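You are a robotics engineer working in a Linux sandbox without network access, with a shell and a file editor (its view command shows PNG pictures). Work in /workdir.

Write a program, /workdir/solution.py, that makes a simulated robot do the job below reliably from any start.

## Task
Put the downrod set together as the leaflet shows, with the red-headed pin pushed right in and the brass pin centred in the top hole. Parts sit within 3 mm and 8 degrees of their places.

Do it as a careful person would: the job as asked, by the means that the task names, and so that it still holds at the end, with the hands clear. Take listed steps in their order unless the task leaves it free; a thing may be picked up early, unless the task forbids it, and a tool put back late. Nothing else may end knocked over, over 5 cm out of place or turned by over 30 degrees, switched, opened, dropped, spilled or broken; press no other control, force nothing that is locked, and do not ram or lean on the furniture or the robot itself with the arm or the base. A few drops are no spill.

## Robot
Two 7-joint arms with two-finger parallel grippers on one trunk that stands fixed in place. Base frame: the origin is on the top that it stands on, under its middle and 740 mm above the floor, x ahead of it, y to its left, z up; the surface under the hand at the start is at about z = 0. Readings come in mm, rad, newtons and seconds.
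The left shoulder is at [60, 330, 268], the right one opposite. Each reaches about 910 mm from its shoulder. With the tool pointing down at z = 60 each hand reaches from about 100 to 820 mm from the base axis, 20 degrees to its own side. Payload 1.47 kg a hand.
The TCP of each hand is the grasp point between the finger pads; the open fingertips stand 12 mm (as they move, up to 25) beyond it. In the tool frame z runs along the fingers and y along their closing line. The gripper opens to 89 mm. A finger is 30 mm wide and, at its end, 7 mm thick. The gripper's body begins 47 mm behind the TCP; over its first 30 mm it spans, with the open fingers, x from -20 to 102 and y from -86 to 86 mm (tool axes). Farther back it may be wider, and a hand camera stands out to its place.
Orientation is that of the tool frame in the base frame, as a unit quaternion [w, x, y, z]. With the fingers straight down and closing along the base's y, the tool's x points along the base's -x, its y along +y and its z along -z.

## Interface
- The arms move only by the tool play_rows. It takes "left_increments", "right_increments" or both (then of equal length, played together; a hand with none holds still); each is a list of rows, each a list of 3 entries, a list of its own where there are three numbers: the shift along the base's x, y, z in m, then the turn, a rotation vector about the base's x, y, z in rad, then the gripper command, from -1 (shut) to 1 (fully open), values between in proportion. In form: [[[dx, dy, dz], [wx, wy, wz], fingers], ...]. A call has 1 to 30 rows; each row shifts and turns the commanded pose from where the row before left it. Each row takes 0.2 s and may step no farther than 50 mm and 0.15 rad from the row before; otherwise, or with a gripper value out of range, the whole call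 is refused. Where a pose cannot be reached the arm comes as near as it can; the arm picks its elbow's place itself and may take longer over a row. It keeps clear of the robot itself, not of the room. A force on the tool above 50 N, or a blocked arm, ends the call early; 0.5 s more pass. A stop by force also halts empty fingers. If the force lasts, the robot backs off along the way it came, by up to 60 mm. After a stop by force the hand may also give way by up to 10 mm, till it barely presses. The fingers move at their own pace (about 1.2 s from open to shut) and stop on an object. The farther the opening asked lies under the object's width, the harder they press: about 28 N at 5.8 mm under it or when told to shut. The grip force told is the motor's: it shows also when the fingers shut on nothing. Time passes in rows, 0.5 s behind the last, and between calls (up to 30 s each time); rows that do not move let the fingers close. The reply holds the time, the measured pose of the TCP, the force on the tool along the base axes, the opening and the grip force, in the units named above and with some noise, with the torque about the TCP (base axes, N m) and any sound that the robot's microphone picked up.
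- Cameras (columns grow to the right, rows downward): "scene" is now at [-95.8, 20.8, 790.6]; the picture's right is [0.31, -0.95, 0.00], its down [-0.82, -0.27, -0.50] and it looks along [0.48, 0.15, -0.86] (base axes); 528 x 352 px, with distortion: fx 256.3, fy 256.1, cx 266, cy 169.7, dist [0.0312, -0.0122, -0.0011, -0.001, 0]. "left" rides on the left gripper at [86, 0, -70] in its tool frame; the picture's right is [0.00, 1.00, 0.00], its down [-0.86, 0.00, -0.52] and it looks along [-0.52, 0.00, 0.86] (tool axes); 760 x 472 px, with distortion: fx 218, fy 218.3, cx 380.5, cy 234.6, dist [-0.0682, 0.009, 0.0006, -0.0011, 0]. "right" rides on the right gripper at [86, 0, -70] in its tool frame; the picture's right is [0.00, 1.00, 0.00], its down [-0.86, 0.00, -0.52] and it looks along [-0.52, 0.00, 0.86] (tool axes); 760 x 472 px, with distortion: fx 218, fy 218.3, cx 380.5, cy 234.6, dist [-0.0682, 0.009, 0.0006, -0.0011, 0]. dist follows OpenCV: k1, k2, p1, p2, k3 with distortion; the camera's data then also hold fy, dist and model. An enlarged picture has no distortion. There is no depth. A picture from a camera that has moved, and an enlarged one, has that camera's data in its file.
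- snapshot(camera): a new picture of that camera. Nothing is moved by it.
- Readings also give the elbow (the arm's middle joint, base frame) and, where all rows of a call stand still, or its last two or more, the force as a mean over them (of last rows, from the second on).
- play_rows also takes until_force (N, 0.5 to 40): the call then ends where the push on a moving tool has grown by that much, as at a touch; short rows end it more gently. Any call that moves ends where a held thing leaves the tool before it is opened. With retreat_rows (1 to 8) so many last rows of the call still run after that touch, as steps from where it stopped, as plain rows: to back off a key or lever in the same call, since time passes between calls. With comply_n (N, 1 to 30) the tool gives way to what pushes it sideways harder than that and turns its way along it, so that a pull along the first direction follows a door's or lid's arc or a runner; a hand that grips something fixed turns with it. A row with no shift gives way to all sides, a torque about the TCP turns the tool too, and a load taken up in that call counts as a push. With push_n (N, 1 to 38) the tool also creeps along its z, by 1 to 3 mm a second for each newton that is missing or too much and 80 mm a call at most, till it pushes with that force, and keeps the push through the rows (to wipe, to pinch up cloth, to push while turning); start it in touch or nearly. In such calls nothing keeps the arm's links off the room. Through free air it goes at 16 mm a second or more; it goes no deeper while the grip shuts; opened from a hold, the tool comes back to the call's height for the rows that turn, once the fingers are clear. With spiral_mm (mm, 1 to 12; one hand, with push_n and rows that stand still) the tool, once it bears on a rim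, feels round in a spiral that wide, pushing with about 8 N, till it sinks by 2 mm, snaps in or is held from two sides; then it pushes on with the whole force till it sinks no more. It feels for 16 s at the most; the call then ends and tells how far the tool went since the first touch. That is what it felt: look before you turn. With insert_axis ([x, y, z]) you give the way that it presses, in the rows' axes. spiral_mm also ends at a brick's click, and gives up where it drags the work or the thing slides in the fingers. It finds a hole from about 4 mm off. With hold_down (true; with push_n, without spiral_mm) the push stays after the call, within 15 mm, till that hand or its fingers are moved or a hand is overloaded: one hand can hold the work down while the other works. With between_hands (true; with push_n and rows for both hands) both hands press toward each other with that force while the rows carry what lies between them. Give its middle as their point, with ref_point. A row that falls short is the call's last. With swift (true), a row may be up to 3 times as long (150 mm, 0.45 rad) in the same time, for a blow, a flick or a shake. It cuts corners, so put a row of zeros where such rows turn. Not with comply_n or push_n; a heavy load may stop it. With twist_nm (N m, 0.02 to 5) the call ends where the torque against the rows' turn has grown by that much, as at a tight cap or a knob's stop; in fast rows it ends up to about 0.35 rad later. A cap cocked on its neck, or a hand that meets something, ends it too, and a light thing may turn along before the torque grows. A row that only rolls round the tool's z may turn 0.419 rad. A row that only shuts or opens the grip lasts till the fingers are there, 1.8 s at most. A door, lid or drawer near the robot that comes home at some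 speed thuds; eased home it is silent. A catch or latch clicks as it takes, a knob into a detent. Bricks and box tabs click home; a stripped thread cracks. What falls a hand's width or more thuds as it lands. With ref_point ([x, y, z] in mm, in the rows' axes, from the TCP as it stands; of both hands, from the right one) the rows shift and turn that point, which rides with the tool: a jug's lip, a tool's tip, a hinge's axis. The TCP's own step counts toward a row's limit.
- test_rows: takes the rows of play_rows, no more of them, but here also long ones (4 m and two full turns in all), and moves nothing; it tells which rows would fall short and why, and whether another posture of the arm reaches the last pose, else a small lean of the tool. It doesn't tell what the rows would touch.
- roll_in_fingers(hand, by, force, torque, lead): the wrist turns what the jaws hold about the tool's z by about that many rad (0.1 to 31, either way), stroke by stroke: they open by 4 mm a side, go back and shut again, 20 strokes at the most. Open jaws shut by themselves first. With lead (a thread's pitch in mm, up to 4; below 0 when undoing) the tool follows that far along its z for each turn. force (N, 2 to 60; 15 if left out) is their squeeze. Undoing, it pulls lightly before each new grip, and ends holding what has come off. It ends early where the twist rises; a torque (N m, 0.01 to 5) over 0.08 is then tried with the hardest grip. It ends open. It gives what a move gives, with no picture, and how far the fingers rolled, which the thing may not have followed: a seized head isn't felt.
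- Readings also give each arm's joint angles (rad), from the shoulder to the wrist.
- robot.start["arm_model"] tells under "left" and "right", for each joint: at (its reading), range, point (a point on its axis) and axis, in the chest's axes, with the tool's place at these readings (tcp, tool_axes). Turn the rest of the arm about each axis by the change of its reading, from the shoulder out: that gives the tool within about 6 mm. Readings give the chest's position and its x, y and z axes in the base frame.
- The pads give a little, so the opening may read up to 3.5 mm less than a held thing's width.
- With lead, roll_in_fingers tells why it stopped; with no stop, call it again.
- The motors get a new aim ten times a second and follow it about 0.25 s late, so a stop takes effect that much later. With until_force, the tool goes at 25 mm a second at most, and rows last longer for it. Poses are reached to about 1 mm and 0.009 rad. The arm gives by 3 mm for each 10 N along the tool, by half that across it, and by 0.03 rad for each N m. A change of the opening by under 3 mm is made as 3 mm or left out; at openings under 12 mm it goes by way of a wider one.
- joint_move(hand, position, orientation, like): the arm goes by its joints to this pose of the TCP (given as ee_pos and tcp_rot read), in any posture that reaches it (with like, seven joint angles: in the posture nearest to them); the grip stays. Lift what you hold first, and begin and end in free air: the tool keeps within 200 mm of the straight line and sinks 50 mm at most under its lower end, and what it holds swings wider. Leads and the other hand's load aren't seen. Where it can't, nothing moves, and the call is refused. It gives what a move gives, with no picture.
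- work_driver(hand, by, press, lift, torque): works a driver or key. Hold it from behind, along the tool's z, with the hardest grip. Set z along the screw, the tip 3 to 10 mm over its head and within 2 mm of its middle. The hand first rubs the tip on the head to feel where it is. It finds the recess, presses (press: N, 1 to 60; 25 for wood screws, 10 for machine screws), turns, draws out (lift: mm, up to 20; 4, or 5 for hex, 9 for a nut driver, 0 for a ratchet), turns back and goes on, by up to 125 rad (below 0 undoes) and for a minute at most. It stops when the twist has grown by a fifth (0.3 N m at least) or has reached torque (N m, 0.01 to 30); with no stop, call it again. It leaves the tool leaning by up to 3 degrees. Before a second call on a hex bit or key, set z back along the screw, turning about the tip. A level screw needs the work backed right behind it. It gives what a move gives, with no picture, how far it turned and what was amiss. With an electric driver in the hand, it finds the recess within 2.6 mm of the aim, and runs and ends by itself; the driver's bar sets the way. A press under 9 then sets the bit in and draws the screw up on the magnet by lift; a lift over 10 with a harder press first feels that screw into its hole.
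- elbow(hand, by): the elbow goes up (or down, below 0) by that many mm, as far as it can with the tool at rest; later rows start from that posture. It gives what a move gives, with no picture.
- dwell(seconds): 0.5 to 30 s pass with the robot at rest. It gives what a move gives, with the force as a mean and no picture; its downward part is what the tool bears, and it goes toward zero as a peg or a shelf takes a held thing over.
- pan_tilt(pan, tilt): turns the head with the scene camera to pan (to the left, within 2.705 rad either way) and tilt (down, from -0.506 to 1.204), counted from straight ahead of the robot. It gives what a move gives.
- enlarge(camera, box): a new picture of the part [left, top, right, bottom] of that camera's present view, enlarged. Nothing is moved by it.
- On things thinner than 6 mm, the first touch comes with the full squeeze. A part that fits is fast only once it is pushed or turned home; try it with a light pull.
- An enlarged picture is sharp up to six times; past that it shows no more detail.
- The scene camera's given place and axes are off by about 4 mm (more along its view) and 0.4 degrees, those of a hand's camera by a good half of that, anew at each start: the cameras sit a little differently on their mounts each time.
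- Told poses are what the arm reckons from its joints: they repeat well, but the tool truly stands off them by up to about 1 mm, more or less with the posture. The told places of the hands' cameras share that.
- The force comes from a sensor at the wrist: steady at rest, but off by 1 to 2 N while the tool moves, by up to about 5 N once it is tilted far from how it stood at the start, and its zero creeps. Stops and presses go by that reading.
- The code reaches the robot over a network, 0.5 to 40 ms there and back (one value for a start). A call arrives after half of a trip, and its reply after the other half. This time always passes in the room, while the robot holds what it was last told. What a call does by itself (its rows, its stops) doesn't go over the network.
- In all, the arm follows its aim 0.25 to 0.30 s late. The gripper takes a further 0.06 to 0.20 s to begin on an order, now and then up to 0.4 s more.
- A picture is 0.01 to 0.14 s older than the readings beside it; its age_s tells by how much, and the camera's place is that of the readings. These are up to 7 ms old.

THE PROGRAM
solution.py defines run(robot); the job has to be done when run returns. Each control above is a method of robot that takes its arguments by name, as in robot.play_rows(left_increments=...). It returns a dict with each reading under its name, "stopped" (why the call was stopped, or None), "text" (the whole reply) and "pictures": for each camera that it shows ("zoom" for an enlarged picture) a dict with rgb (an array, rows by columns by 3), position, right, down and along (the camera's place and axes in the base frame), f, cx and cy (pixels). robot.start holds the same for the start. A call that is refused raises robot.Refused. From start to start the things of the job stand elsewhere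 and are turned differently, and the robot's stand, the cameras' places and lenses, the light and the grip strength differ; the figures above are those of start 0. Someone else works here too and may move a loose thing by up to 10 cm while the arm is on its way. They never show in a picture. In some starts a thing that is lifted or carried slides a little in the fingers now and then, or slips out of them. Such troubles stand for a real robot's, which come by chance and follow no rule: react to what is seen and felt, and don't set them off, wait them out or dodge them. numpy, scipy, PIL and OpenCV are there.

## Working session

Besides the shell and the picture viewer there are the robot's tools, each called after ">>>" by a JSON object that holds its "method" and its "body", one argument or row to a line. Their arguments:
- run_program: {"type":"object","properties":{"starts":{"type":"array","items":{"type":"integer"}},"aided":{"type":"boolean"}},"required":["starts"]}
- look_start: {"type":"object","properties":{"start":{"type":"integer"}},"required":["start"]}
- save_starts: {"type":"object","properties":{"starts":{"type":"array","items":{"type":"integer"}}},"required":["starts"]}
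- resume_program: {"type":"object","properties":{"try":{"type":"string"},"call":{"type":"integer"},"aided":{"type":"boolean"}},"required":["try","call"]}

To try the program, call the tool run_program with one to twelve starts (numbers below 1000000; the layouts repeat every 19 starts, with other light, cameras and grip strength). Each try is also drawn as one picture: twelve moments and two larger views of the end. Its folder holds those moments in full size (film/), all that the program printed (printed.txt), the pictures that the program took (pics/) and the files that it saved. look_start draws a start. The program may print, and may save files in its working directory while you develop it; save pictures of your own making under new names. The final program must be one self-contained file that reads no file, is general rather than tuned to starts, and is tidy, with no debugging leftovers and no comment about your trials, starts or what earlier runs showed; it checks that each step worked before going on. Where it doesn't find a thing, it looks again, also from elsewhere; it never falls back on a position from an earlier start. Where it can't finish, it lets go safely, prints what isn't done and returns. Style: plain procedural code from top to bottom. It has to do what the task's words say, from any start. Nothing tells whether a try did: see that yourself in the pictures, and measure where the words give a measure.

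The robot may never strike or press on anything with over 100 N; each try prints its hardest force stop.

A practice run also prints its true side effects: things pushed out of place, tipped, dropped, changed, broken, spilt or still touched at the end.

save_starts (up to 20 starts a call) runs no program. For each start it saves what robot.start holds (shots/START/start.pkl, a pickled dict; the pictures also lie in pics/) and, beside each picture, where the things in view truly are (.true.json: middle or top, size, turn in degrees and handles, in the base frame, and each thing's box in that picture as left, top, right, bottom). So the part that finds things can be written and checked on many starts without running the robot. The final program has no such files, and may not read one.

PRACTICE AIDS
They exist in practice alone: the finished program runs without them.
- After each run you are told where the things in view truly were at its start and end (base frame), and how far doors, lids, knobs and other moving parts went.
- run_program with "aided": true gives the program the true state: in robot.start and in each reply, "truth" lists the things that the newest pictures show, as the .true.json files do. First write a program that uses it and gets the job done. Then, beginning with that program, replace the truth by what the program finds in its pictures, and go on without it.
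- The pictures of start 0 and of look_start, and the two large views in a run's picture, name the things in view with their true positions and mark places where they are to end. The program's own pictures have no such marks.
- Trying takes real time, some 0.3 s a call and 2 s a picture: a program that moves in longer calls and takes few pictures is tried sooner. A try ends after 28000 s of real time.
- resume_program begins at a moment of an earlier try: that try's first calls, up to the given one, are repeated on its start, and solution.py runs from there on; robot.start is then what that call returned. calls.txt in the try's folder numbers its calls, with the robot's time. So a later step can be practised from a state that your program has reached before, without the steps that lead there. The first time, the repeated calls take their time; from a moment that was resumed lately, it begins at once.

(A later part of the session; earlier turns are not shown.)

```bash
cd /workdir && cat src/d_robot.py
```

```text
# ---------------------------------------------------------------- the robot and what it knows

SIDE = dict(left=1, right=-1)
SHOULDER = dict(left=np.array([60.0, 330.0, 0.0]), right=np.array([60.0, -330.0, 0.0]))
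CAMERA_AT = np.array([85.7, 0.0, -70.4])
CAMERA_AXES = turn([0, -0.5434, 0]) @ turn(UP * np.pi / 2)
WRIST = 247.0     # how far the wrist is behind the TCP
STEP = 30.0       # how far a hand travels in one row

now = {}          # the newest readings
aim = {}          # hand -> the pose it was last told
jaws = {}         # hand -> the opening it was last told
cameras = {}      # hand -> its camera's lens and the corrections to its place
held = {}         # hand -> (name, pose in the tool frame) of what it holds
holds = {}        # hand -> the width of its grip, whether its load can be fitted directly, whether it holds inside
way_out = {}      # hand -> the pose to back off to when its work at close quarters is over
parked = set()    # the hands that are out of the way
baulked = set()   # the hands that could not bring the pin now at hand to its hole
botched = []      # the grasps that have failed since the last one that held
barred = []       # (hand, pose) for each pose that an arm has failed to get to
parts = {}        # name -> pose of each part that has been found and is not held
measured = set()  # the parts whose pose comes from a close look
lost = {}         # name -> where a part was last, which may now lie any way round
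fitted = []       # the parts that are in their place
world = {}        # where the leaflet, the rod's holder and the pin rest are


def fingertip(gap):
    """How far the fingertips stand beyond the TCP at this opening."""
    return np.interp(gap, [20, 45, 67, 89], [25.3, 23.3, 19.3, 12.0])


def tool_axes(yaw, pitch=0.0, roll=0.0):
    """Fingers down, the camera on the side given by yaw; pitch lowers the camera's side."""
    return turn(UP * yaw) @ turn([0, pitch, 0]) @ turn([roll, 0, 0]) @ np.diag([1.0, -1.0, -1.0])


def yaw_of(axes):
    return bearing(np.cross(UP, axes[:, 1]) + axes[:, 0])


def pose_of(hand):
    w, x, y, z = now[hand + "_tcp_rot"]
    return np.array(now[hand + "_ee_pos"], float), Rotation.from_quat([x, y, z, w]).as_matrix()


def gap_of(hand):
    """The opening that the fingers have or are on their way to."""
    return holds[hand]["width"] if hand in held else jaws[hand]


def other(hand):
    return "left" if hand == "right" else "right"


def forget(name):
    """Notes that a part is not where it was thought to be."""
    lost[name] = middle_of(name, parts.pop(name))
    measured.discard(name)
    if name in fitted:
        fitted.remove(name)


# ---------------------------------------------------------------- keeping clear

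def crust(*spans, gap):
    """Points on the faces of a box."""
    points = block(*spans, gap=gap)
    return points[((points == points.min(0)) | (points == points.max(0))).any(1)]


@functools.cache
def hand_points(gap):
    """Points on the hand, its camera and its wrist, in the tool frame."""
    tip, half = fingertip(gap), gap / 2
    finger = np.vstack([crust((-15, 15), (half, half + 7), (tip - 11, tip), gap=5),
                        crust((-15, 15), (half, half + 13), (tip - 30, tip - 11), gap=9),
                        crust((-15, 15), (half, half + 24), (tip - 50, tip - 30), gap=12),
                        crust((-15, 15), (half, 52 + 0.38 * gap), (-90, tip - 52), gap=14)])
    points = [finger, finger * [1, -1, 1],
              crust((-24, 24), (-54, 54), (-80, -47), gap=12), crust((-33, 33), (-54, 54), (-150, -95), gap=16),
              crust((-58, -30), (-17, 17), (-118, -80), gap=14), crust((72, 110), (-22, 22), (-97, -65), gap=12),
              crust((37, 80), (-18, 18), (-122, -92), gap=15)]
    return np.vstack(points + [circle(50, z, 12) for z in (-160, -200, -240, -280)])


def laden_points(hand):
    """Points on the hand as it is now and on its load."""
    return np.vstack([hand_points(gap_of(hand))] + ([skin_of(*held[hand])] if hand in held else []))


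def obstacles_but(*without):
    """What stands on the table, as upright rounded boxes: x, y, yaw, half length and width, rounding, top."""
    rows = [(0, 0, 0, 0, 0, 42, 800)]
    for x, y, _ in SHOULDER.values():
        rows += [(x, y, 0, 0, 0, 66, 16), (x, y, 0, 0, 0, 52, 330)]
    for name, pose in parts.items():
        if name not in without:
            rows += boxes_of(name, pose)
    if "holder" in world:
        rows += [(*world["holder"][:2], 0, 0, 0, 20, 30), (*world["holder"][:2], 0, 0, 0, 42, 5)]
    if "rest" in world:
        origin, axes = world["rest"]
        rows += [(*(origin + axes @ [x, y, 0])[:2], bearing(axes[:, 0]), length, width, 0, top)
                 for x, y, length, width, top in REST_BLOCKS]
    return np.array(rows, float)


def boxes_of(name, pose):
    axis = pose[1][:, 2]
    if abs(axis[2]) < 0.98:
        frame = turn(UP * bearing(axis))
        points = skin_of(name, pose) @ frame
        low, high = points.min(0), points.max(0)
        return [(*(frame @ (low + high) / 2)[:2], bearing(axis), *(high - low)[:2] / 2, 0, high[2])]
    radius, z = SHAPES[name]["profile"].T
    middle, z = middle_of(name, pose), pose[0][2] + axis[2] * z
    shoulder = z[radius > 0.8 * radius.max()].max()
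    neck = radius[z >= min(shoulder + 1, z.max())].max()
    return [(*middle[:2], 0, 0, 0, radius.max(), shoulder), (*middle[:2], 0, 0, 0, neck, z.max())]


def box_gaps(points, obstacles):
    x, y, yaw, length, width, rounding, top = obstacles.T
    dx, dy = points[:, :1] - x, points[:, 1:2] - y
    u = np.abs(dx * np.cos(yaw) + dy * np.sin(yaw)) - length
    v = np.abs(dy * np.cos(yaw) - dx * np.sin(yaw)) - width
    out = np.hypot(np.maximum(u, 0), np.maximum(v, 0)) + np.minimum(np.maximum(u, v), 0) - rounding
    over = points[:, 2:] - top
    return np.hypot(np.maximum(out, 0), np.maximum(over, 0)) + np.minimum(np.maximum(out, over), 0)


def wall_gap(points):
    """How far the points are from the wall that stands close behind the leaflet."""
    return LEAFLET_DEPTH - (points - world["leaflet"][0]) @ world["leaflet"][1][:, 0]


def leaflet_gap(points):
    """How far the points are from the leaflet and from the wall, less a margin for each."""
    deep, along, high = ((points - world["leaflet"][0]) @ world["leaflet"][1]).T
    board = np.maximum.reduce([high * np.cos(LEAFLET_SLOPE) - deep * np.sin(LEAFLET_SLOPE), -deep,
                               np.abs(along) - LEAFLET_WIDTH / 2, high - LEAFLET_FACE * np.sin(LEAFLET_SLOPE)])
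    return np.minimum(board - 12, wall_gap(points) - 48)


def clearance(poses, points, obstacles):
    """The least room, up to 30 mm, that these points of the tool frame have in any of the poses."""
    least = 30.0
    for origin, axes in poses:
        placed = origin + points @ axes.T
        low, high = placed.min(0), placed.max(0)
        aside = np.maximum(low[:2] - obstacles[:, :2], obstacles[:, :2] - high[:2]).max(1)
        near = obstacles[(aside < obstacles[:, 3:6].sum(1) + 30) & (obstacles[:, 6] > low[2] - 30)]
        least = min(least, leaflet_gap(placed).min(), box_gaps(placed, near).min(initial=30),
                    low[2] if low[2] < -0.5 else 30)
    return least


def room_for(hand, poses, *without):
    """The clearance of the hand as it is now, with its load, from all but the named parts."""
    return clearance(poses, laden_points(hand), obstacles_but(*without))


def twist_of(hand, pose):
    """How far the camera's side is turned from the side that faces away from the shoulder."""
    return wrap(yaw_of(pose[1]) - bearing(pose[0] - SHOULDER[hand]))


def outward(hand, pose):
    """How much the fingers point away from the hand's shoulder, from -1 to 1."""
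    return pose[1][:, 2] @ unit(flat(pose[0] - SHOULDER[hand]))


def wrist_room(hand, poses):
    """The least room of the forearm's end, which stands out beside the tool's axis.

    It comes low where the tool leans, and may swing right under the axis if the fingers point outward."""
    ends = []
    for origin, axes in [pose for pose in poses if pose[1][2, 2] > -0.96]:
        along = axes[:, 2]
        side = flat(-along if outward(hand, (origin, axes)) > 0.2 else SHOULDER[hand] - origin + WRIST * along)
        ends.append(origin - WRIST * along + align(-UP, along) @ unit(side) * 76)
    if not ends:
        return np.inf
    ends = np.array(ends)
    return min(ends[:, 2].min(), leaflet_gap(ends).min(), box_gaps(ends, obstacles_but()).min()) - 55


def elbow_room(hand, wrist, lean, twist):
    """The elbow's room from the wall. It may swing out sideways the more, the more the tool leans and twists."""
    swivel = min(0.4 + lean + 0.8 * max(twist - 1.6, 0), np.pi / 2)
    out = 275 * np.sin(swivel) * heading(bearing(wrist - SHOULDER[hand]) + np.pi / 2)
    return wall_gap((wrist + SHOULDER[hand]) / 2 + np.array([out, -out])).min() - 75


def roomy(hand, pose):
    """A place near the pose's where the hand, raised high, is well in reach, before the robot and clear of it."""
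    place, rival = flat(pose[0]), SHOULDER[other(hand)]
    place[0] = max(place[0], rival[0])
    limits = [(SHOULDER[hand], 210, 600), (np.zeros(3), 200, np.inf), (rival, 240, np.inf),
              (rival - 105 * flat(pose[1][:, 0]), 175, np.inf)]
    for centre, least, most in limits * 4:
        distance = max(apart(place, centre), 1.0)
        if not least <= distance <= most:
            place = centre + (place - centre) * min(max(distance, least), most) / distance
    return place


def strain(hand, pose):
    """A cost for how awkward a pose is for the arm; infinite where it is hopeless."""
    wrist = pose[0] - WRIST * pose[1][:, 2]
    stretch = apart(wrist, SHOULDER[hand])
    twist = abs(twist_of(hand, pose))
    lean = np.arccos(np.clip(-pose[1][2, 2], -1, 1))
    if (twist > 2.6 or not 140 < stretch < 725 or apart(wrist, SHOULDER[other(hand)]) < 145
            or outward(hand, pose) > 0.65 or wrist_room(hand, [pose]) < 10
            or elbow_room(hand, wrist, lean, twist) < 10):
        return np.inf
    return (np.interp(stretch, [140, 170, 240, 450, 725], [90, 14, 0, 0, 8]) + 0.8 * twist + 8 * max(twist - 2, 0)
            + 0.2 * apart(roomy(hand, pose), pose[0]) + 10 * max(outward(hand, pose), 0)
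            + 100 * sum(arm == hand and unlike(pose, place) < 70 for arm, place in barred))


# ---------------------------------------------------------------- moving

def straight(start, goal, step=STEP):
    spin = turn_between(start[1], goal[1])
    count = int(np.ceil(max(np.linalg.norm(goal[0] - start[0]) / step, np.linalg.norm(spin) / 0.13, 1e-3)))
    return [(start[0] + s * (goal[0] - start[0]), turn(s * spin) @ start[1]) for s in np.arange(1, count + 1) / count]


def swing(hand, start, goal):
    """A path round the shoulder that never turns the camera towards it, where the wrist's range ends."""
    ends, leans = [], []
    for origin, axes in (start, goal):
        azimuth = bearing(origin - SHOULDER[hand])
        ends.append([apart(origin, SHOULDER[hand]), azimuth, origin[2], azimuth + wrap(yaw_of(axes) - azimuth)])
        leans.append(turn(-UP * yaw_of(axes)) @ axes)
    change, spin = np.subtract(ends[1], ends[0]), turn_between(*leans)
    length = np.linalg.norm(change[:3] * [1, max(ends[0][0], ends[1][0]), 1])
    count = int(np.ceil(max(length / STEP, np.hypot(change[3], np.linalg.norm(spin)) / 0.13, 1e-3)))
    path = []
    for s in np.arange(1, count + 1) / count:
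        radius, azimuth, z, yaw = ends[0] + s * change
        path.append((SHOULDER[hand] + radius * heading(azimuth) + z * UP, turn(UP * yaw) @ turn(s * spin) @ leans[0]))
    return path


def ascent(hand, end, height, shares):
    """A path from an end of a route up to the height. Between these shares of its rise it draws to a roomy place."""
    origin, axes = end
    top = max(height, origin[2])
    first, second = np.interp(shares, [0, 1], [np.clip(90, origin[2], top), top])
    place, path = roomy(hand, end), [end]
    for corner in (flat(origin) + first * UP, place + second * UP, place + top * UP):
        if np.linalg.norm(corner - path[-1][0]) > 0.01:
            path += straight(path[-1], (corner, axes))
    return path


def routes(hand, goal):
    """Clear ways to the goal: straight if it is near, then the lowest of each kind that goes up, across and down."""
    start = aim[hand]
    points, obstacles = laden_points(hand), obstacles_but()
    at_ends = min(18, clearance([start, goal], points, obstacles) - 0.5)
    if np.linalg.norm(goal[0] - start[0]) < 120 and np.linalg.norm(turn_between(start[1], goal[1])) < 0.3:
        if clearance(straight(start, goal, 10), points, obstacles) >= max(at_ends, 1):
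            yield straight(start, goal)
    lowest = 62 - min((points @ axes[2]).min() for axes in (start[1], goal[1]))
    heights = np.arange(max(lowest, min(start[0][2], goal[0][2])), 420, 25)
    margins = (28, 14, at_ends) if hand in held else (14, at_ends)
    cramped = any(apart(roomy(hand, end), end[0]) > 1 for end in (start, goal))
    for shares in ((0, 1), (0, 0.2), (1, 1)) if cramped else ((1, 1),):
        for across, height in itertools.product(margins, heights):
            up, down = [ascent(hand, end, height, shares) for end in (start, goal)]
            over = swing(hand, up[-1], down[-1])
            between = [((a[0] + b[0]) / 2, a[1]) for a, b in zip(over, over[1:])]
            if (clearance(up + down, points, obstacles) >= min(at_ends, max(at_ends - 4, 1))
                    and clearance(over + between, points, obstacles) >= across
                    and wrist_room(hand, up + over + down) >= min(20, wrist_room(hand, [start, goal]) - 3)):
                yield up[1:] + over + down[-2::-1]
                break


def rows_for(hand, path):
    command = float(np.clip(jaws[hand] / 44.5 - 1, -1, 1))
    return [[((b[0] - a[0]) / 1000).tolist(), turn_between(a[1], b[1]).tolist(), command]
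            for a, b in zip([aim[hand]] + path, path)]


def reachable(robot, hand, path):
    picked = [path[k] for k in np.unique(np.linspace(len(path) - 1, 0, min(len(path), 30)).round().astype(int))]
    try:
        reply = robot.test_rows(**{hand + "_increments": rows_for(hand, picked)})
    except robot.Refused:
        return False
    return not reply.get(hand + " hand would fall short")


def play(robot, hand, path, **options):
    """Follows the path and comes to rest. False if a touch that was asked for ended it."""
    parked.discard(hand)
    path = path + path[-1:] * 2
    rows = rows_for(hand, path)
    for first in range(0, len(rows), 30):
        now.update(robot.play_rows(**{hand + "_increments": rows[first:first + 30]}, **options))
        stop = now["stopped"] or ""
        origin, axes = aim[hand] = pose_of(hand)
        if hand in held and ("left the tool" in stop or now[hand + "_grip_width"] < gap_of(hand) - 3):
            jaws[hand] = gap_of(hand) + 12
            name, seat = held.pop(hand)
            lost[name] = middle_of(name, compose(aim[hand], seat))
            raise Setback(f"the {TITLES[name]} slipped out of the fingers")
        if "as was asked" in stop:
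            return False
        due, slack = path[:first + 30][-1], 1 if first + 30 >= len(rows) else 4
        off, askew = origin - due[0], turn_between(due[1], axes)
        if stop or np.linalg.norm(off) > 4 * slack or np.linalg.norm(askew) > 0.04 * slack:
            barred.append((hand, path[-1]))
            if np.linalg.norm(now[hand + "_force"]) > 8:
                way_out.setdefault(hand, shifted(aim[hand], 20 * UP))
            raise Setback(stop or f"the {hand} arm fell short of its pose")
    aim[hand] = due[0] + 0.3 * off, turn(0.3 * askew) @ due[1]
    return True


def move(robot, hand, goal, step=STEP):
    play(robot, hand, straight(aim[hand], goal, step))


def feel(robot, hand, goal, force=5.0, step=5.0):
    """Moves gently to the goal. False if something was touched on the way."""
    return play(robot, hand, straight(aim[hand], goal, step), until_force=force)


def steady_force(robot, hand, goal):
    """Makes a short move and returns the force at rest after it."""
    play(robot, hand, straight(aim[hand], goal) + [goal] * 2)
    return np.array(now[hand + "_mean force"], float)


def grip(robot, hand, gap):
    jaws[hand] = gap
    play(robot, hand, [aim[hand]] * 2)
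    return now[hand + "_grip_width"]


def back_off(robot, hand):
    move(robot, hand, way_out.pop(hand), step=15)


def travel(robot, hand, goal, then=()):
    """Travels to the goal if a way is clear and the poses after it can be reached as well.

    On a long way the elbow drifts down, so it is raised again."""
    for path in routes(hand, goal):
        if reachable(robot, hand, path + list(then)):
            play(robot, hand, path)
            if abs(np.sin(now[hand + "_joint angles"][2])) > 0.35:
                now.update(robot.elbow(hand=hand, by=300))
            return True
    return False


def go(robot, hand, goal, then=()):
    """Travels to a place of work, once the other hand is out of the way."""
    if strain(hand, goal) == np.inf or room_for(hand, [goal]) < 2:
        return False
    park(robot, other(hand))
    return travel(robot, hand, goal, then)


def unwind(robot, hand):
    """Brings an empty arm whose shoulder or wrist has turned over back to its plain posture."""
    q = now[hand + "_joint angles"]
    if min(np.cos(q[2]), np.cos(q[4])) > 0 or hand in held:
        return
    twist = float(np.clip(twist_of(hand, aim[hand]), -2, 2))
    for inward, radius in ((0.85, 440), (0.85, 360), (0.3, 360), (-0.4, 360)):
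        azimuth = -SIDE[hand] * inward
        goal = SHOULDER[hand] + radius * heading(azimuth) + 380 * UP, tool_axes(azimuth + twist)
        if wall_gap(goal[0]) > 250 and room_for(hand, [goal]) >= 30 and travel(robot, hand, goal):
            q = now[hand + "_joint angles"]
            like = [inward, float(q[1] * np.cos(q[2])), 0.0, q[3], 0.0, abs(q[5]), SIDE[hand] * twist]
            now.update(robot.joint_move(hand=hand, position=now[hand + "_ee_pos"], orientation=now[hand + "_tcp_rot"],
                                        like=like))
            aim[hand] = pose_of(hand)
            return


def park(robot, hand):
    """Takes the hand as far to its own side as the wall allows, or at least high up."""
    if hand in parked:
        return
    if hand not in held:
        jaws[hand] = 20.0
    unwind(robot, hand)
    goals = []
    for azimuth, radius in ((35, 380), (55, 300), (35, 280), (15, 250), (0, 220), (-15, 215), (-30, 215), (-45, 215)):
        azimuth = SIDE[hand] * np.radians(azimuth)
        goals.append((SHOULDER[hand] + radius * heading(azimuth) + 340 * UP, tool_axes(azimuth + SIDE[hand] * 2.0)))
    for goal in goals + [(roomy(hand, aim[hand]) + 340 * UP, aim[hand][1])]:
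        if room_for(hand, [goal]) > 5 and travel(robot, hand, goal):
            break
    parked.add(hand)


# ---------------------------------------------------------------- looking

def plain_view(picture):
    axes = np.column_stack([picture[key] for key in ("right", "down", "along")])
    return dict(rgb=picture["rgb"], f=picture["f"], cx=picture["cx"], cy=picture["cy"],
                dist=picture.get("dist", (0, 0)), eye=np.array(picture["position"], float),
                axes=Rotation.from_matrix(axes).as_matrix())


def mounted(view, mount):
    """The view with its camera placed on the tool by the mount's corrections."""
    view["eye"], view["axes"] = compose(view["tool"], (CAMERA_AT + mount[:3], turn(mount[3:]) @ CAMERA_AXES))
    return view


def hand_view(hand, picture):
    view, camera = plain_view(picture), cameras[hand]
    axes = turn(camera["tilt"]) @ view["axes"] @ CAMERA_AXES.T
    view.update(tool=(view["eye"] + camera["shift"] - axes @ CAMERA_AT, axes), gap=now[hand + "_grip_width"],
                screens={name: parts[name] for name in fitted})
    if hand in held:
        view["screens"][held[hand][0]] = compose(view["tool"], held[hand][1])
    return mounted(view, camera["mount"])


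def zoom(robot, hand, point, radius):
    """An enlarged picture of what lies within radius of the point."""
    lens = mounted(dict(cameras[hand]["lens"], tool=pose_of(hand)), cameras[hand]["mount"])
    size = np.array(lens["rgb"].shape[1::-1], float)
    middle = project(lens, point)
    extent = np.abs(project(lens, point + circle(radius, 0, 8) @ lens["axes"].T) - middle).max(0)
    half = size * np.clip((extent / size).max(), 1 / 12, 0.499)
    middle = np.clip(middle, half, size - half)
    return robot.enlarge(camera=hand, box=[*(middle - half).tolist(), *(middle + half).tolist()])["pictures"]["zoom"]


def look(robot, hand, point, radius):
    return hand_view(hand, zoom(robot, hand, point, radius))


def calibrate(robot, hand):
    """Finds how the hand's camera sits on the tool, from views of the coupling on all sides that it can reach."""
    spot, camera = parts["coupling"][0], cameras[hand]
    pictures, tools = [], []
    for side, height in ((1, 260), (1, 80), (0, 150), (-1, 80), (-1, 260)):
        options = [(flat(spot) + UP * (height + more), tool_axes(bearing(spot - SHOULDER[hand]) + side * twist))
                   for twist in (1.5, 1.1, 0.7) for more in (0, 40, 90)]
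        if any(go(robot, hand, pose) for pose in options[:9 if side else 3]):
            pictures.append(zoom(robot, hand, spot + 18 * UP, 52))
            tools.append(pose_of(hand))
    if len(pictures) < 4:
        return False
    camera["tilt"] += np.mean([turn_between(hand_view(hand, p)["tool"][1], t[1]) for p, t in zip(pictures, tools)], 0)
    camera["shift"] += np.mean([t[0] - hand_view(hand, p)["tool"][0] for p, t in zip(pictures, tools)], 0)
    views = [hand_view(hand, picture) for picture in pictures]
    spread = np.array([3, 3, 3, 0.008, 0.008, 0.008, 8, 8, 0.5, 0.1])
    start = np.array([0, 0, 0, 0, 0, 0, spot[0], spot[1], 0, bearing(parts["coupling"][1][:, 0])])
    x = np.concatenate([camera["mount"], start[6:]])

    def coupling(x):
        return x[6:9], turn(UP * x[9])

    def errors(x):
        return np.hstack([0.2 * misfit(pairs, mounted(view, x[:6]), coupling(x)) for pairs, view in zip(found, views)]
                         + [(x - start) / spread])

    for reach in (14, 4, 1, 0):
        found = [match("coupling", mounted(view, x[:6]), coupling(x), reach) for view in views]
        x = least_squares(errors, x, loss="soft_l1", x_scale=spread, max_nfev=20).x
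    scores = [match("coupling", mounted(view, x[:6]), coupling(x), 0)["score"] for view in views]
    if min(scores) < 0.3:
        forget("coupling")
        raise Setback("the coupling was not where it was expected")
    camera.update(mount=x[:6], known=True)
    parts["coupling"] = quartered(views, coupling(x))
    return True
```

```bash
cd /workdir && sed -n 1,330p src/e_handling.py
```

```text
def scan(robot, hand):
    """Notes where the loose things in a wide picture are."""
    view = hand_view(hand, robot.enlarge(camera=hand, box=[180, 25, 580, 273])["pictures"]["zoom"])
    mask = open_table(view)
    tints = colours(view, mask)
    loose = [name for name in TITLES if name not in view["screens"]]
    seen = {}

    def shift(name, pose):
        return apart(middle_of(name, pose), middle_of(name, parts[name]))

    def plausible(name, pose):
        """A part is not where another is, and has only left its place if that can be seen to be empty."""
        for rival, place in seen.items():
            both = SHAPES[rival]["radius"] + SHAPES[name]["radius"]
            if rival not in PINS and apart(middle_of(name, pose), middle_of(rival, place)) < both - 16:
                return False
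        return name not in parts or shift(name, pose) < 14 or (
            shift(name, pose) < 130 and in_picture(view, project(view, middle_of(name, parts[name])), 40))

    def accept(candidates):
        for score, name, pose in sorted(candidates, key=lambda found: -found[0] / USUAL_SCORE[found[1]]):
            if score > 0.78 * USUAL_SCORE[name] and name not in seen and plausible(name, pose):
                seen[name] = pose

    candidates = find_standing(view, mask, tints, [name for name in loose if name in SIGNS])
    if "holder" not in world:
        candidates += find_rod(view, tints)
    mask[cv2.dilate(tints["blue"] | tints["green"], np.ones((11, 11), np.uint8)) > 0] = 0
    for name in set(parts) - set(lost):
        blot(mask, view, skin_of(name, parts[name]), 4)
    for name in loose:
        if name in lost and name in SIGNS:
            candidates += find_fallen(view, mask, tints[SIGNS[name]["colour"]], name)
    accept(candidates)
    for name, pose in seen.items():
        blot(tints["red"], view, skin_of(name, pose), 2)
        blot(tints["gold"], view, skin_of(name, pose), 2)
    accept([found for name, tint in zip(PINS, ("red", "gold")) if name in loose
            for found in find_pin(view, tints[tint], name)])
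    for name, pose in seen.items():
        if name not in measured or shift(name, pose) > 14:
            parts[name] = pose
            measured.discard(name)
    if "rod" in seen and upright(seen["rod"]) and apart(seen["rod"][0], world.get("holder", seen["rod"][0])) < 25:
        world["holder"] = seen["rod"][0]
    rest = find_rest(view, tints["blue"])
    if rest and (cameras[hand]["known"] or "rest" not in world):
        world["rest"] = rest


def reluctance(hand, hands=SIDE):
    """A cost for changing to a hand, high if it is not among these or if its camera could not be checked."""
    unchecked = cameras[other(hand)]["known"] and not cameras[hand]["known"]
    return 4 * (hand in parked) + 60 * (unchecked or hand not in hands)


def hands_for(point):
    """The hands that may work at the point, the likelier first; one that holds something has to go on."""
    return list(held) or sorted(SIDE, key=lambda hand: apart(point, SHOULDER[hand]) + 50 * reluctance(hand))


def search(robot, names):
    """Looks over the table from one place after another until the named things are found."""
    names = set(names) - {load for load, _ in held.values()}
    places = [(*lost[name][:2], 260, twist) for name in names if name in lost for twist in (0, 1.5, -1.5)]
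    places += [(350, y, 380, 0) for y in (0, 280, -280)]
    places += [(x, y, 260, twist) for twist in (0, 1.5) for x in (250, 430) for y in (-120, 120, -400, 400)]
    places += [(100, y, 260, twist) for twist in (0, 1.0) for y in (-110, 110)]
    for x, y, z, twist in places:
        if all(name in parts or name in world for name in names):
            return
        place = np.array([x, y, z], float)
        for hand, back, more in itertools.product(hands_for(place), (0, 70), (0, 1.0, -1.0)):
            away = unit(flat(place - SHOULDER[hand]))
            push = max(230 - apart(place, SHOULDER[hand]), -back)
            if go(robot, hand, (place + push * away, tool_axes(twist + more))):
                scan(robot, hand)
                break
    missing = [name for name in TITLES if name in names and name not in parts]
    for name in missing:
        lost.setdefault(name, np.array([350.0, 0.0, 0.0]))
    if missing:
        raise Setback("cannot find the " + ", the ".join(TITLES[name] for name in missing))


def sighting(robot, hand, name, margin):
    pose, shape = parts[name], SHAPES[name]
    if name == "rod" and upright(pose):
        return look(robot, hand, pose[0] + ROD_HOLE * pose[1][:, 2], 22 + margin)
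    return look(robot, hand, middle_of(name, pose), max(shape["radius"], shape["height"] / 2) + margin)


def near_rest(point):
    return "rest" in world and apart(point, world["rest"][0]) < 75


def belly(name, pose):
    """The point on the underside of a lying pin where its weight bears."""
    along, radius = PIN_BELLIES[name]
    return pose[0] + along * pose[1][:, 2] - radius * UP


def floor_under(name, pose):
    """The height of what a pin lies on: the table or the plate of the pin rest."""
    point, (_, _, length, width, plate) = belly(name, pose), REST_BLOCKS[0]
    if not near_rest(point):
        return 0.0
    x, y, _ = np.abs((point - world["rest"][0]) @ world["rest"][1])
    return plate if (x < length and y < width) or point[2] > 0.6 * plate else 0.0


def settled(name, pose):
    """The pose without the small errors that leave a part sunk in, or a pin hovering or slightly aslant."""
    if name not in PINS:
        return shifted(pose, UP * max(-skin_of(name, pose)[:, 2].min(), 0))
    for slope in (0, RED_SLOPE) if name == "red" else (0,):
        direction = unit(unit(flat(pose[1][:, 2])) + slope * UP)
        if direction @ pose[1][:, 2] > np.cos(0.045):
            pose = middle_of(name, pose) - direction * SHAPES[name]["height"] / 2, axes_along(direction)
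    hover = belly(name, pose)[2] - floor_under(name, pose)
    return shifted(pose, -hover * UP) if hover < 1.5 else pose


def measure(name, views):
    """Refines a loose part's pose from close views. If it is not there, forgets it and returns False."""
    pose, height = parts[name], SHAPES[name]["height"]
    if name in PINS:
        pose, score = fit(name, views[:1], pose, [6, 6, 0, 0, 0, 0.15], 12, pivot=height / 2)
        if len(views) > 1:
            pose, score = fit(name, views, pose, [4, 4, 4, 0.1, 0.1, 0], 8, frame=pose[1], pivot=height / 2)
        elif near_rest(middle_of(name, pose)):
            rest, likeness = fit("rest", views, world["rest"], [2, 2, 0, 0, 0, 0.02], 5)
            world["rest"] = rest if likeness > 0.35 else world["rest"]
    elif not upright(pose) or (name in lost and name != "rod"):
        pose, score = any_attitude(name, views, middle_of(name, pose), bearing(pose[1][:, 2]), 12, [pose])
    if name not in PINS and upright(pose):
        rise = 2.0 * (name == "rod")
        standing = pose[0] if rise else flat(pose[0]), turn(UP * bearing(pose[1][:, 0]))
        pose, score = fit(name, views[-1:], standing, [8, 8, rise, 0, 0, 0], 12)
        if SHAPES[name]["holes"]:
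            pose, score = fit(name, views[-1:], spun(name, views, pose), [2, 2, rise / 4, 0, 0, 0.05], 1)
    if min(score, match(name, views[-1], pose, 0)["score"]) < 0.5 * USUAL_SCORE[name]:
        forget(name)
        return False
    parts[name] = settled(name, pose)
    measured.add(name)
    return True


# ---------------------------------------------------------------- picking up and putting down

def standing_grasps(name, origin, axes):
    width, tips = GRIPS[name]
    yaws = np.radians(np.arange(0, 360, 15))
    if name == "rod":
        yaws = bearing(axes[:, 0]) + np.radians([0, 15, -15, 30, -30, 180, 165, 195, 150, 210])
    for yaw, pitch in itertools.product(yaws, (0, 0.2, 0.35, 0.5, -0.3)):
        tool = tool_axes(yaw, pitch)
        edge = 0 if name in ("cup", "rod") else 8 * np.sign(pitch)
        contact = origin + UP * (tips + (16 - abs(edge)) * abs(np.sin(pitch)))
        for side in (CUP_WALL, -CUP_WALL) if name == "cup" else (0,):
            yield dict(pose=(contact - tool @ [edge, side, fingertip(width)], tool), width=width, gap=width + 19,
                       cost=(60 if name in ("cup", "rod") else 25) * abs(pitch), direct=True)


def pin_grasps(name, origin, axes):
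    """A direct grasp holds the rear end only, with the rest of the pin standing out under the camera.

    A pinch tells where along the pin the pads press, how far that is from their middle, and the hand's lean."""
    if name == "red":
        leans = [(0, 0), (0, 0.2), (0, -0.2), (0.3, 0), (-0.3, 0), (0.3, 0.15), (0.3, -0.15), (0, 0.45), (0, -0.45)]
        pinches = [(44, edge, *lean) for edge in (10, -10) for lean in leans] + [(44, 0, 0, 0)]
        places = (7, 15, 23, 31, 42)
    else:
        pinches = [(37.5, edge, 0, 0) for edge in (11.5, -11.5, 13, -13)]
        places = (7, 14, 21)
    pinches += [(along, edge, 0, 0) for along in places for edge in (13, 0, -13)]
    pinches += [(along, 13.5 * np.sign(pitch), pitch, 0) for along in places for pitch in (0.35, 0.7, -0.35, -0.7)]
    head = origin + np.vstack([circle(6.5, z, 8) for z in (36, 43, 50)]) @ axes.T
    for (along, edge, pitch, roll), toward, spare in itertools.product(pinches, (-1, 1), (12, 7)):
        width = 13 if name == "red" and along > RED_SHAFT else 6
        slope = -np.arcsin(toward * axes[2, 2]) + (RED_SLOPE * toward if name == "red" else 0)
        tool = tool_axes(bearing(toward * axes[:, 2]), slope + pitch, roll)
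        contact = origin + along * axes[:, 2]
        floor = REST_BLOCKS[0][4] if contact[2] > width / 2 + 1.8 and near_rest(contact) else 0
        outer = (width + spare) / 2 + 7
        corners = block((-15 - edge, 15 - edge), (-outer, outer), (0, 0), gap=99)
        depth = min(5, contact[2] - floor - 0.7 + (corners @ tool[2]).min())
        tips = contact - tool @ [edge, 0, -depth]
        x, _, z = ((head - tips) @ tool).T
        if depth > 1.1 and not (name == "red" and width < 13 and ((np.abs(x) < 16.5) & (z < 1)).any()):
            direct = along > 36 and 0 < edge < 12 and toward < 0 and pitch <= 0
            yield dict(pose=(tips - fingertip(width) * tool[:, 2], tool), width=width, gap=width + spare, direct=direct,
                       cost=30 * np.hypot(pitch, roll) + 35 * (not direct) + (12 - spare) + 5 * (abs(edge) > 12))


def tipped_cup_grasps(name, origin, axes):
    """A cup that leans on something is still taken by its wall.

    Mouth down it is too wide and too smooth, so the corners of the shut fingers go into its hole to spread there."""
    if axes[2, 2] > 0:
        for grasp in standing_grasps(name, np.zeros(3), LEVEL):
            yield dict(grasp, pose=compose((origin, align(UP, axes[:, 2])), grasp["pose"]))
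        return
    for yaw, side in itertools.product(np.radians(np.arange(0, 360, 15)), (1, -1)):
        tool = align(-UP, axes[:, 2]) @ tool_axes(yaw, side * np.pi / 4)
        yield dict(pose=(origin + 7.5 * axes[:, 2] - tool @ [15 * side, 0, fingertip(0)], tool), width=25, gap=0.0,
                   direct=False, cost=40 * (1 + tool[2, 2]))


def fallen_grasps(name, origin, axes):
    """Grasps across the widest section, leaning so that the hand can then turn the part towards upright."""
    width, along = WAISTS[name]
    axis, contact = axes[:, 2], origin + along * axes[:, 2]
    yaws = np.arange(12) * np.pi / 6 if axis[2] < -0.98 else bearing(axis) + np.array([0, np.pi])
    sideways = [(0, 22), (0, 11)] + ([] if axis[2] < -0.98 else [(0.35, 11), (-0.35, 11)])
    for yaw, pitch, (roll, spare) in itertools.product(yaws, (0.75, 0.6, 0.45, 0.3, 0, -0.3, -0.6, -0.9), sideways):
        tool, gap = turn(roll * axis) @ tool_axes(yaw, pitch), min(width + spare, 88.5)
        slant = np.arctan2(axis @ tool[:, 0], -axis @ tool[:, 2])
        depth = min(9, (contact[2] - 1 - np.abs(tool[2, :2]) @ [16, gap / 2 + 7]) / -tool[2, 2])
        cost = 40 * max(slant - 1, -slant - 0.6, 0) + 15 * abs(pitch) + 25 * abs(roll) + 22 - spare
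        yield dict(pose=(contact - tool[:, 2] * (fingertip(width) - depth), tool), width=width, gap=gap,
                   direct=False, cost=np.inf if depth < 2 else cost)


def grasps(name):
    """The ways to take hold of a part, each with its pose, the pose above it, its room and its cost."""
    fallen = tipped_cup_grasps if name == "cup" else fallen_grasps
    kind = pin_grasps if name in PINS else standing_grasps if upright(parts[name]) else fallen
    either_way = name in ("rod", "ring", "brass") and not upright(parts[name])
    poses = [parts[name], reversed_pose(name, parts[name])] if either_way else [parts[name]]
    options, obstacles = [dict(grasp, part=pose) for pose in poses for grasp in kind(name, *pose)], obstacles_but(name)
    top = skin_of(name, parts[name])[:, 2].max()
    for grasp in options:
        pose = grasp["pose"]
        grasp["above"] = shifted(pose, UP * max(top + 55 - pose[0][2], 45))
        grasp["room"] = -np.inf
        if grasp["cost"] < np.inf and min(strain(hand, pose) for hand in SIDE) < np.inf:
            shut = hand_points(grasp["width"])
            points = np.vstack([hand_points(grasp["gap"]), shut[shut[:, 2] > 0]])
            floor = min(pose[0][2] + (points @ pose[1][2]).min() + 0.5, 4)
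            grasp["room"] = clearance([shifted(pose, UP * z) for z in (0, 12, 30, 60)], points,
                                      obstacles[obstacles[:, 6] > floor])
        grasp["cost"] += 0.8 * max(16 - grasp["room"], 0) + 8 * max(3 - grasp["room"], 0) + 60 * (grasp["room"] < 1)
        grasp["cost"] += 25 * sum(unlike(pose, tried) < 8 for tried in botched)
    return options


def first_reached(robot, options):
    """Goes to the goal of the cheapest option that can be reached, and returns that option or None.

    An option is a dict with a cost, the hand, its goal and the poses that are to follow (then)."""
    failed = []
    for option in sorted(options, key=lambda option: option["cost"]):
        hand, goal = option["hand"], option["goal"]
        if option["cost"] == np.inf or len(failed) > 90:
            break
        if any(hand == tried and np.linalg.norm(goal[0] - pose[0]) < 30
               and np.linalg.norm(turn_between(pose[1], goal[1]) * [3, 3, 1]) < 0.4 for tried, pose in failed):
            continue
        jaws[hand] = option.get("gap", jaws[hand])
        if go(robot, hand, goal, option["then"]):
            return option
        failed.append((hand, goal))
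    return None


def approach(robot, name, hands, aside):
    """Takes a hand over the best grasp that it can reach, or high up to one side of it; returns that option."""
    options = []
    for grasp, hand, side in itertools.product(grasps(name), SIDE, (60, -60) if aside else (0,)):
        goal = shifted(grasp["above"], 100 * aside * UP + side * flat(grasp["pose"][1][:, 1]))
        cost = grasp["cost"] + strain(hand, grasp["pose"]) + reluctance(hand, hands)
        cost += 0.1 * strain(hand, goal) if aside else 0.02 * min(unlike(goal, aim[hand]), 300)
        options.append(dict(grasp, cost=cost, hand=hand, goal=goal, then=[grasp["above"], grasp["pose"]], grasp=grasp))
    return first_reached(robot, options)


def close_in(robot, name, hands):
    """Looks at a part from aside and from over its best grasp, until that grasp stays the best.

    Returns the hand and the grasp, which has no room if no hand can get over the part.
    Returns None if the part is not where it was thought to be."""
    expected, option = middle_of(name, parts[name]), approach(robot, name, hands, aside=True)
    if option is None:
        forget(name)
        raise Setback(f"no hand can reach the {TITLES[name]}")
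    hand = option["hand"]
    scan(robot, hand)
    views = [sighting(robot, hand, name, 18)]
    if apart(middle_of(name, parts[name]), expected) > 25 or not measure(name, views):
        return None
    for patience in (10, 20, 40, np.inf):
        over = approach(robot, name, hands, aside=False)
        if over is None:
            return hand, dict(option["grasp"], room=0.0)
        hand, planned = over["hand"], over["grasp"]
        views.append(sighting(robot, hand, name, 15))
        if not measure(name, views):
            return None
        grasp = min(grasps(name), key=lambda grasp: unlike(grasp["pose"], planned["pose"]))
        if unlike(grasp["pose"], planned["pose"]) < 20 and grasp["cost"] < planned["cost"] + patience:
            return hand, grasp
    return None


def pick(robot, name, hands=SIDE):
    """Takes hold of a loose part, if possible with one of these hands, and lifts it; returns the hand."""
    for hand in SIDE:
        unwind(robot, hand)
    for _ in range(7):
        search(robot, [name])
        hand, grasp = close_in(robot, name, hands) or (None, None)
        if hand and grasp["room"] > 1:
            take(robot, hand, name, grasp)
            return hand
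        if hand and not make_room(robot, name, [grasp["pose"]], hand_points(grasp["gap"])):
            rake(robot, name)
    raise Setback(f"could not get to the {TITLES[name]}")


def take(robot, hand, name, grasp):
    inside = grasp["gap"] < grasp["width"]
    move(robot, hand, grasp["above"])
    unladen = steady_force(robot, hand, aim[hand])[2] if inside else None
    way_out[hand] = grasp["above"]
    measured.discard(name)
    botched.append(grasp["pose"])
```

```bash
cd /workdir && sed -n 330,560p src/e_handling.py
```

```text
    botched.append(grasp["pose"])
    if not feel(robot, hand, grasp["pose"], force=6) and aim[hand][0][2] > grasp["pose"][0][2] + 1.5:
        raise Setback(f"the fingers touched something above the {TITLES[name]}")
    if inside:
        feel(robot, hand, shifted(grasp["pose"], 10 * grasp["part"][1][:, 2]), force=2, step=1.5)
        move(robot, hand, shifted(aim[hand], -2.5 * grasp["part"][1][:, 2]))
    elif name in PINS and grasp["width"] < 10:
        feel(robot, hand, shifted(grasp["pose"], -2.5 * UP), force=2.5, step=0.5)
    width = grip(robot, hand, grasp["width"] if inside else 0.0)
    if not -3.5 < width - grasp["width"] < 3 or width < 1.5:
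        jaws[hand] = grasp["gap"]
        raise Setback(f"the fingers closed to {width:.0f} mm, not on the {TITLES[name]}")
    origin, axes = relative(pose_of(hand), grasp["part"])
    if name != "cup":
        origin, axes = origin * [1, 0, 1], align(axes[:, 2], unit(axes[:, 2] * [1, 0, 1])) @ axes
    held[hand] = name, (origin, axes)
    holds[hand] = dict(width=width, direct=grasp["direct"], inside=inside)
    del parts[name]
    lost.pop(name, None)
    way_out[hand] = shifted(aim[hand], 45 * UP)
    back_off(robot, hand)
    if inside and unladen - steady_force(robot, hand, aim[hand])[2] < CUP_WEIGHT / 2 and not fit_load(robot, hand):
        way_out[hand] = aim[hand]
        feel(robot, hand, grasp["pose"], force=3)
        let_go(robot, hand)
        raise Setback(f"the {TITLES[name]} did not come up with the fingers")
    botched.clear()


def fit_load(robot, hand, view=None):
    """Measures how the held part sits in the fingers now. False if it does not look as it should."""
    name, seat = held[hand]
    shape = SHAPES[name]
    if not cameras[hand]["known"]:
        return True
    if view is None:
        middle = middle_of(name, compose(pose_of(hand), seat))
        view = look(robot, hand, middle, max(shape["radius"], shape["height"] / 2) + 14)
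    spread = dict(red=[1.5, 0.3, 1, 0, 0.04, 0.01], brass=[1.5, 0.3, 1, 0, 0.04, 0.01], cup=[3, 3, 3, 0.05, 0.06, 0],
                  rod=[2, 0.5, 3, 0.005, 0.04, 0.04]).get(name, [3, 0.7, 3, 0.01, 0.06, 0])
    pivot = (np.array([0, 0, 20]) - seat[0]) @ seat[1][:, 2]
    origin, axes = compose(view["tool"], seat)
    frame, sight, best = view["tool"][1], unit(middle_of(name, (origin, axes)) - view["eye"]), 0.0
    slides = (0,) if name in PINS else (0, 5, -5, 10, -10, 15)
    for swivel, slide in itertools.product((0, 0.12, -0.12, 0.3, -0.3), slides):
        turned = turn(swivel * frame[:, 1]) @ axes
        guess = origin + (axes - turned)[:, 2] * pivot + slide * sight, turned
        reach = np.array([4 if name == "cup" else 1.5, 13 if slide else 8])
        pose, score = fit(name, [view], guess, spread, reach, frame, pivot)
        if score > max(best, 0.6 * USUAL_SCORE[name]):
            held[hand], best = (name, relative(view["tool"], pose)), score
        if best > 0.82 * USUAL_SCORE[name]:
            break
    return best > 0


def measure_load(robot, hand, view=None):
    if not fit_load(robot, hand, view):
        raise Setback(f"the {TITLES[held[hand][0]]} does not sit in the fingers as it should")


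def tool_for(seat, axes, origin, direction):
    """The tool's pose, turned as little as may be from axes, that puts its load's origin and z there."""
    axes = align(axes @ seat[1][:, 2], direction) @ axes
    return origin - axes @ seat[0], axes


def let_go(robot, hand, by=12.0):
    name, seat = held.pop(hand)
    parts[name] = compose(pose_of(hand), seat)
    grip(robot, hand, 2.0 if holds[hand]["inside"] else now[hand + "_grip_width"] + by)


def free_spots(name, near):
    """Spots on the table, with their costs, where a part has room around it and both hands can work at it."""
    spots, obstacles = block((140, 470), (-300, 300), (0, 0), gap=10), obstacles_but(name)
    if "coupling" in measured and "red" not in fitted:
        origin, axes = parts["coupling"]
        obstacles = np.vstack([obstacles, (*origin[:2], bearing(axes[:, 0]), 100, 30, 0, SOCKET_TOP)])
    if name == "coupling" and "brass" in parts:
        obstacles = np.vstack([obstacles, (*middle_of("brass", parts["brass"])[:2], 0, 0, 0, 30, SOCKET_TOP)])
    free = np.minimum((box_gaps(spots, obstacles) + np.where(obstacles[:, 6] < 30, 25, 0)).min(1),
                      leaflet_gap(spots) - 15)
    origin, axes = world["leaflet"]
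    on_table = [pose[0] for pose in parts.values()] + list(SHOULDER.values())
    on_table += [origin + side * axes[:, 1] * LEAFLET_WIDTH / 2 for side in (1, -1)]
    hull = cv2.convexHull(np.array(on_table)[:, :2].astype(np.float32))
    outside = np.array([-cv2.pointPolygonTest(hull, (float(x), float(y)), True) for x, y, _ in spots])
    reach = np.array([np.linalg.norm(spots - shoulder, axis=1) for shoulder in SHOULDER.values()])
    cost = (-np.minimum(free, 135) + 2 * np.maximum(outside + 10, 0) + np.maximum(240 - reach.min(0), 0)
            + 0.6 * np.maximum(reach.max(0) - 560, 0) + 0.5 * np.maximum(220 - np.linalg.norm(spots, axis=1), 0)
            + 0.04 * np.linalg.norm(spots - flat(near), axis=1))
    chosen = []
    while len(chosen) < 10:
        chosen.append((spots[cost.argmin()], cost.min()))
        cost[np.linalg.norm(spots - chosen[-1][0], axis=1) < 40] = np.inf
    return chosen


def righting(hand):
    """The pitch of the hand at which its load is as it would rest on the table."""
    name, seat = held[hand]
    slant = np.arctan2(seat[1][0, 2], -seat[1][2, 2])
    return np.sign(slant) * dict(red=np.pi / 2 - RED_SLOPE, brass=np.pi / 2).get(name, 0.0) - slant


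def resting(hand, spot, yaw, limit):
    """The tool's pose that sets its load down at the spot, righted as far as a pitch within the limit does that.

    Also tells how far the load has yet to sink from there, where the hand would meet the table first."""
    name, seat = held[hand]
    axes, points = tool_axes(yaw, np.clip(righting(hand), -limit, limit)), hand_points(gap_of(hand) + 10)
    load = -(skin_of(name, seat) @ axes[2]).min()
    height = max(load + 0.3, (np.where(points[:, 2] > -40, 0.6, 6) - points @ axes[2]).max())
    return (flat(spot - axes @ middle_of(name, seat)) + height * UP, axes), height - load


def drawn_back(pose):
    return shifted(pose, -80 * pose[1][:, 2])


def put_down(robot, hand, rating=None):
    """Sets the held part on a free spot; one that had fallen over as near to upright as the table allows.

    A cup held in its hole is laid on its side, and rolls upright as the fingers are drawn back.
    A part that has swung round in the fingers is let go where it first touches.
    rating tells a further cost for a spot and a bearing of the part's x; pins are laid along the base's x."""
    fit_load(robot, hand)
    (name, seat), inside = held[hand], holds[hand]["inside"]
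    along, needed = bearing((tool_axes(0) @ seat[1])[:, 2 if name in PINS else 0]), abs(righting(hand))
    limits = [0.9, 0.7] if inside else [np.pi] + [limit for limit in (1.42, 1.3, 1.1, 0.9, 0.7, 0.5) if limit < needed]
    options, points, obstacles = [], hand_points(gap_of(hand) + 10), obstacles_but()
    for (spot, cramped), angle in itertools.product(free_spots(name, aim[hand][0]), np.arange(12) * np.pi / 12):
        rated = 0.6 * cramped + (rating(spot, angle) if rating else 0)
        for way, limit in itertools.product((angle, angle + np.pi), limits):
            goal, sink = resting(hand, spot, way - along, limit)
            poses = [goal, drawn_back(goal)] if inside else [goal]
            askew, tilt = dict(brass=abs(np.sin(way)), red=abs(way - np.pi)).get(name, 0), max(needed - limit, 0)
            falls_back = tilt > 2.1
            cost = (rated + max(strain(hand, pose) for pose in poses) + 25 * askew + sink
                    + dict(rod=300, ball=25).get(name, 70) * tilt + 150 * falls_back)
            if cost < np.inf and sink < 14 and clearance(poses, points, obstacles) > 6:
                options.append(dict(cost=cost, hand=hand, goal=shifted(goal, 55 * UP), then=poses,
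                                    plan=(spot, way - along, limit), tilt=tilt))
    option = first_reached(robot, options)
    if option is None:
        raise Setback(f"there is no place to put the {TITLES[name]}")
    seat_known = fit_load(robot, hand)
    goal, sink = resting(hand, *option["plan"])
    way_out[hand] = shifted(goal, 60 * UP)
    move(robot, hand, shifted(goal, 50 * UP))
    early = not feel(robot, hand, goal, force=4) and aim[hand][0][2] > goal[0][2] + 5
    if early and seat_known:
        barred.append((hand, goal))
        raise Setback(f"the {TITLES[name]} met something above the table")
    let_go(robot, hand, 10)
    if early or option["tilt"] > 0 or sink > 3.5:
        forget(name)
    if inside:
        way_out[hand] = drawn_back(aim[hand])
    back_off(robot, hand)


def make_room(robot, name, poses, points):
    """Moves the loose part that is most in the way of a hand in these poses; False if there is none."""
    loose = [rival for rival in parts if rival not in fitted + [name]]
    placed = np.vstack([origin + points @ axes.T for origin, axes in poses])
    rooms = [box_gaps(placed, np.array(boxes_of(rival, parts[rival]))).min() for rival in loose]
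    if min(rooms, default=30) > 10 or world.get("clearing"):
        return False
    world["clearing"] = True
    try:
        put_down(robot, pick(robot, loose[np.argmin(rooms)]))
    finally:
        world["clearing"] = False
    return True


def rakes(name):
    """The ways to push a low part 40 mm along the table with the tips of the shut fingers."""
    skin, middle, points = skin_of(name, parts[name]), middle_of(name, parts[name]), hand_points(0)
    if skin[:, 2].min() > 18 or skin[:, 2].max() > 100:
        return
    floor, obstacles = floor_under(name, parts[name]) if name in PINS else 0.0, obstacles_but(name)
    obstacles = obstacles[obstacles[:, 6] > floor]
    leans = [(0, 0), (0.4, 0), (0.75, 0), (-0.4, 0), (-0.7, 0), (0, 0.4), (0, -0.4), (0, 0.7), (0, -0.7)]
    faces = [(0, 0), (np.pi, 0), *itertools.product((np.pi / 2, -np.pi / 2), (0, 11, -11))]
    for angle in bearing(parts[name][1][:, 2]) + np.arange(12) * np.pi / 6:
        way = heading(angle)
        gaps = [box_gaps(skin + way * far, obstacles).min() for far in (0, 10, 20, 30, 40)]
        if min(gaps) < min(gaps[0], 2) - 1:
            continue
        for (yaw, aside), lean in itertools.product(faces, leans):
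            axes = tool_axes(angle + yaw, *lean)
            hand = points @ axes.T
            hand -= hand[hand[:, 2] < hand[:, 2].min() + 1].mean(0)
            rear = ((skin - middle) @ way).min() - (hand[hand[:, 2] < np.ptp(skin[:, 2]) + 2] @ way).max() - 3
            tips = flat(middle) + rear * way + aside * np.cross(UP, way) + (floor + 1.2) * UP
            start = tips + hand[0] - axes @ points[0], axes
            poses = [shifted(start, by) for by in (-70 * axes[:, 2], -30 * axes[:, 2], 0, 20 * way, 43 * way)]
            room = clearance(poses, points, obstacles[obstacles[:, 6] > floor + 1])
            if room > 2:
                yield dict(goal=poses[0], then=poses[2:], gap=0.0,
                           cost=10 * np.hypot(*lean) + 0.5 * abs(aside) - 2 * min(room, 10) - (gaps[-1] - gaps[0]))


def rake(robot, name):
    """Pushes a part that the fingers cannot get round out into the open."""
    option = first_reached(robot, [dict(way, hand=hand, cost=way["cost"] + strain(hand, way["goal"]) + reluctance(hand))
                                   for way in rakes(name) for hand in SIDE])
    forget(name)
    if option is None:
        raise Setback(f"there is no room to take the {TITLES[name]}")
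    hand, (start, _, end) = option["hand"], option["then"]
    way_out[hand] = aim[hand]
    if feel(robot, hand, start, force=4) or aim[hand][0][2] < start[0][2] + 1.5:
        feel(robot, hand, shifted(aim[hand], end[0] - start[0]), force=6, step=3)
        way_out[hand] = shifted(aim[hand], option["goal"][0] - start[0] - 0.1 * (end[0] - start[0]))
    back_off(robot, hand)


def fetch(robot, name, hands=SIDE):
    """Gets the part into one of these hands, held so that it can be fitted; returns that hand."""
    for _ in range(7):
        for hand in list(held):
            if held[hand][0] == name and holds[hand]["direct"] and reluctance(hand, hands) < 60:
                return hand
            put_down(robot, hand)
        pick(robot, name, hands)
    raise Setback(f"could not get the right hold of the {TITLES[name]}")
```

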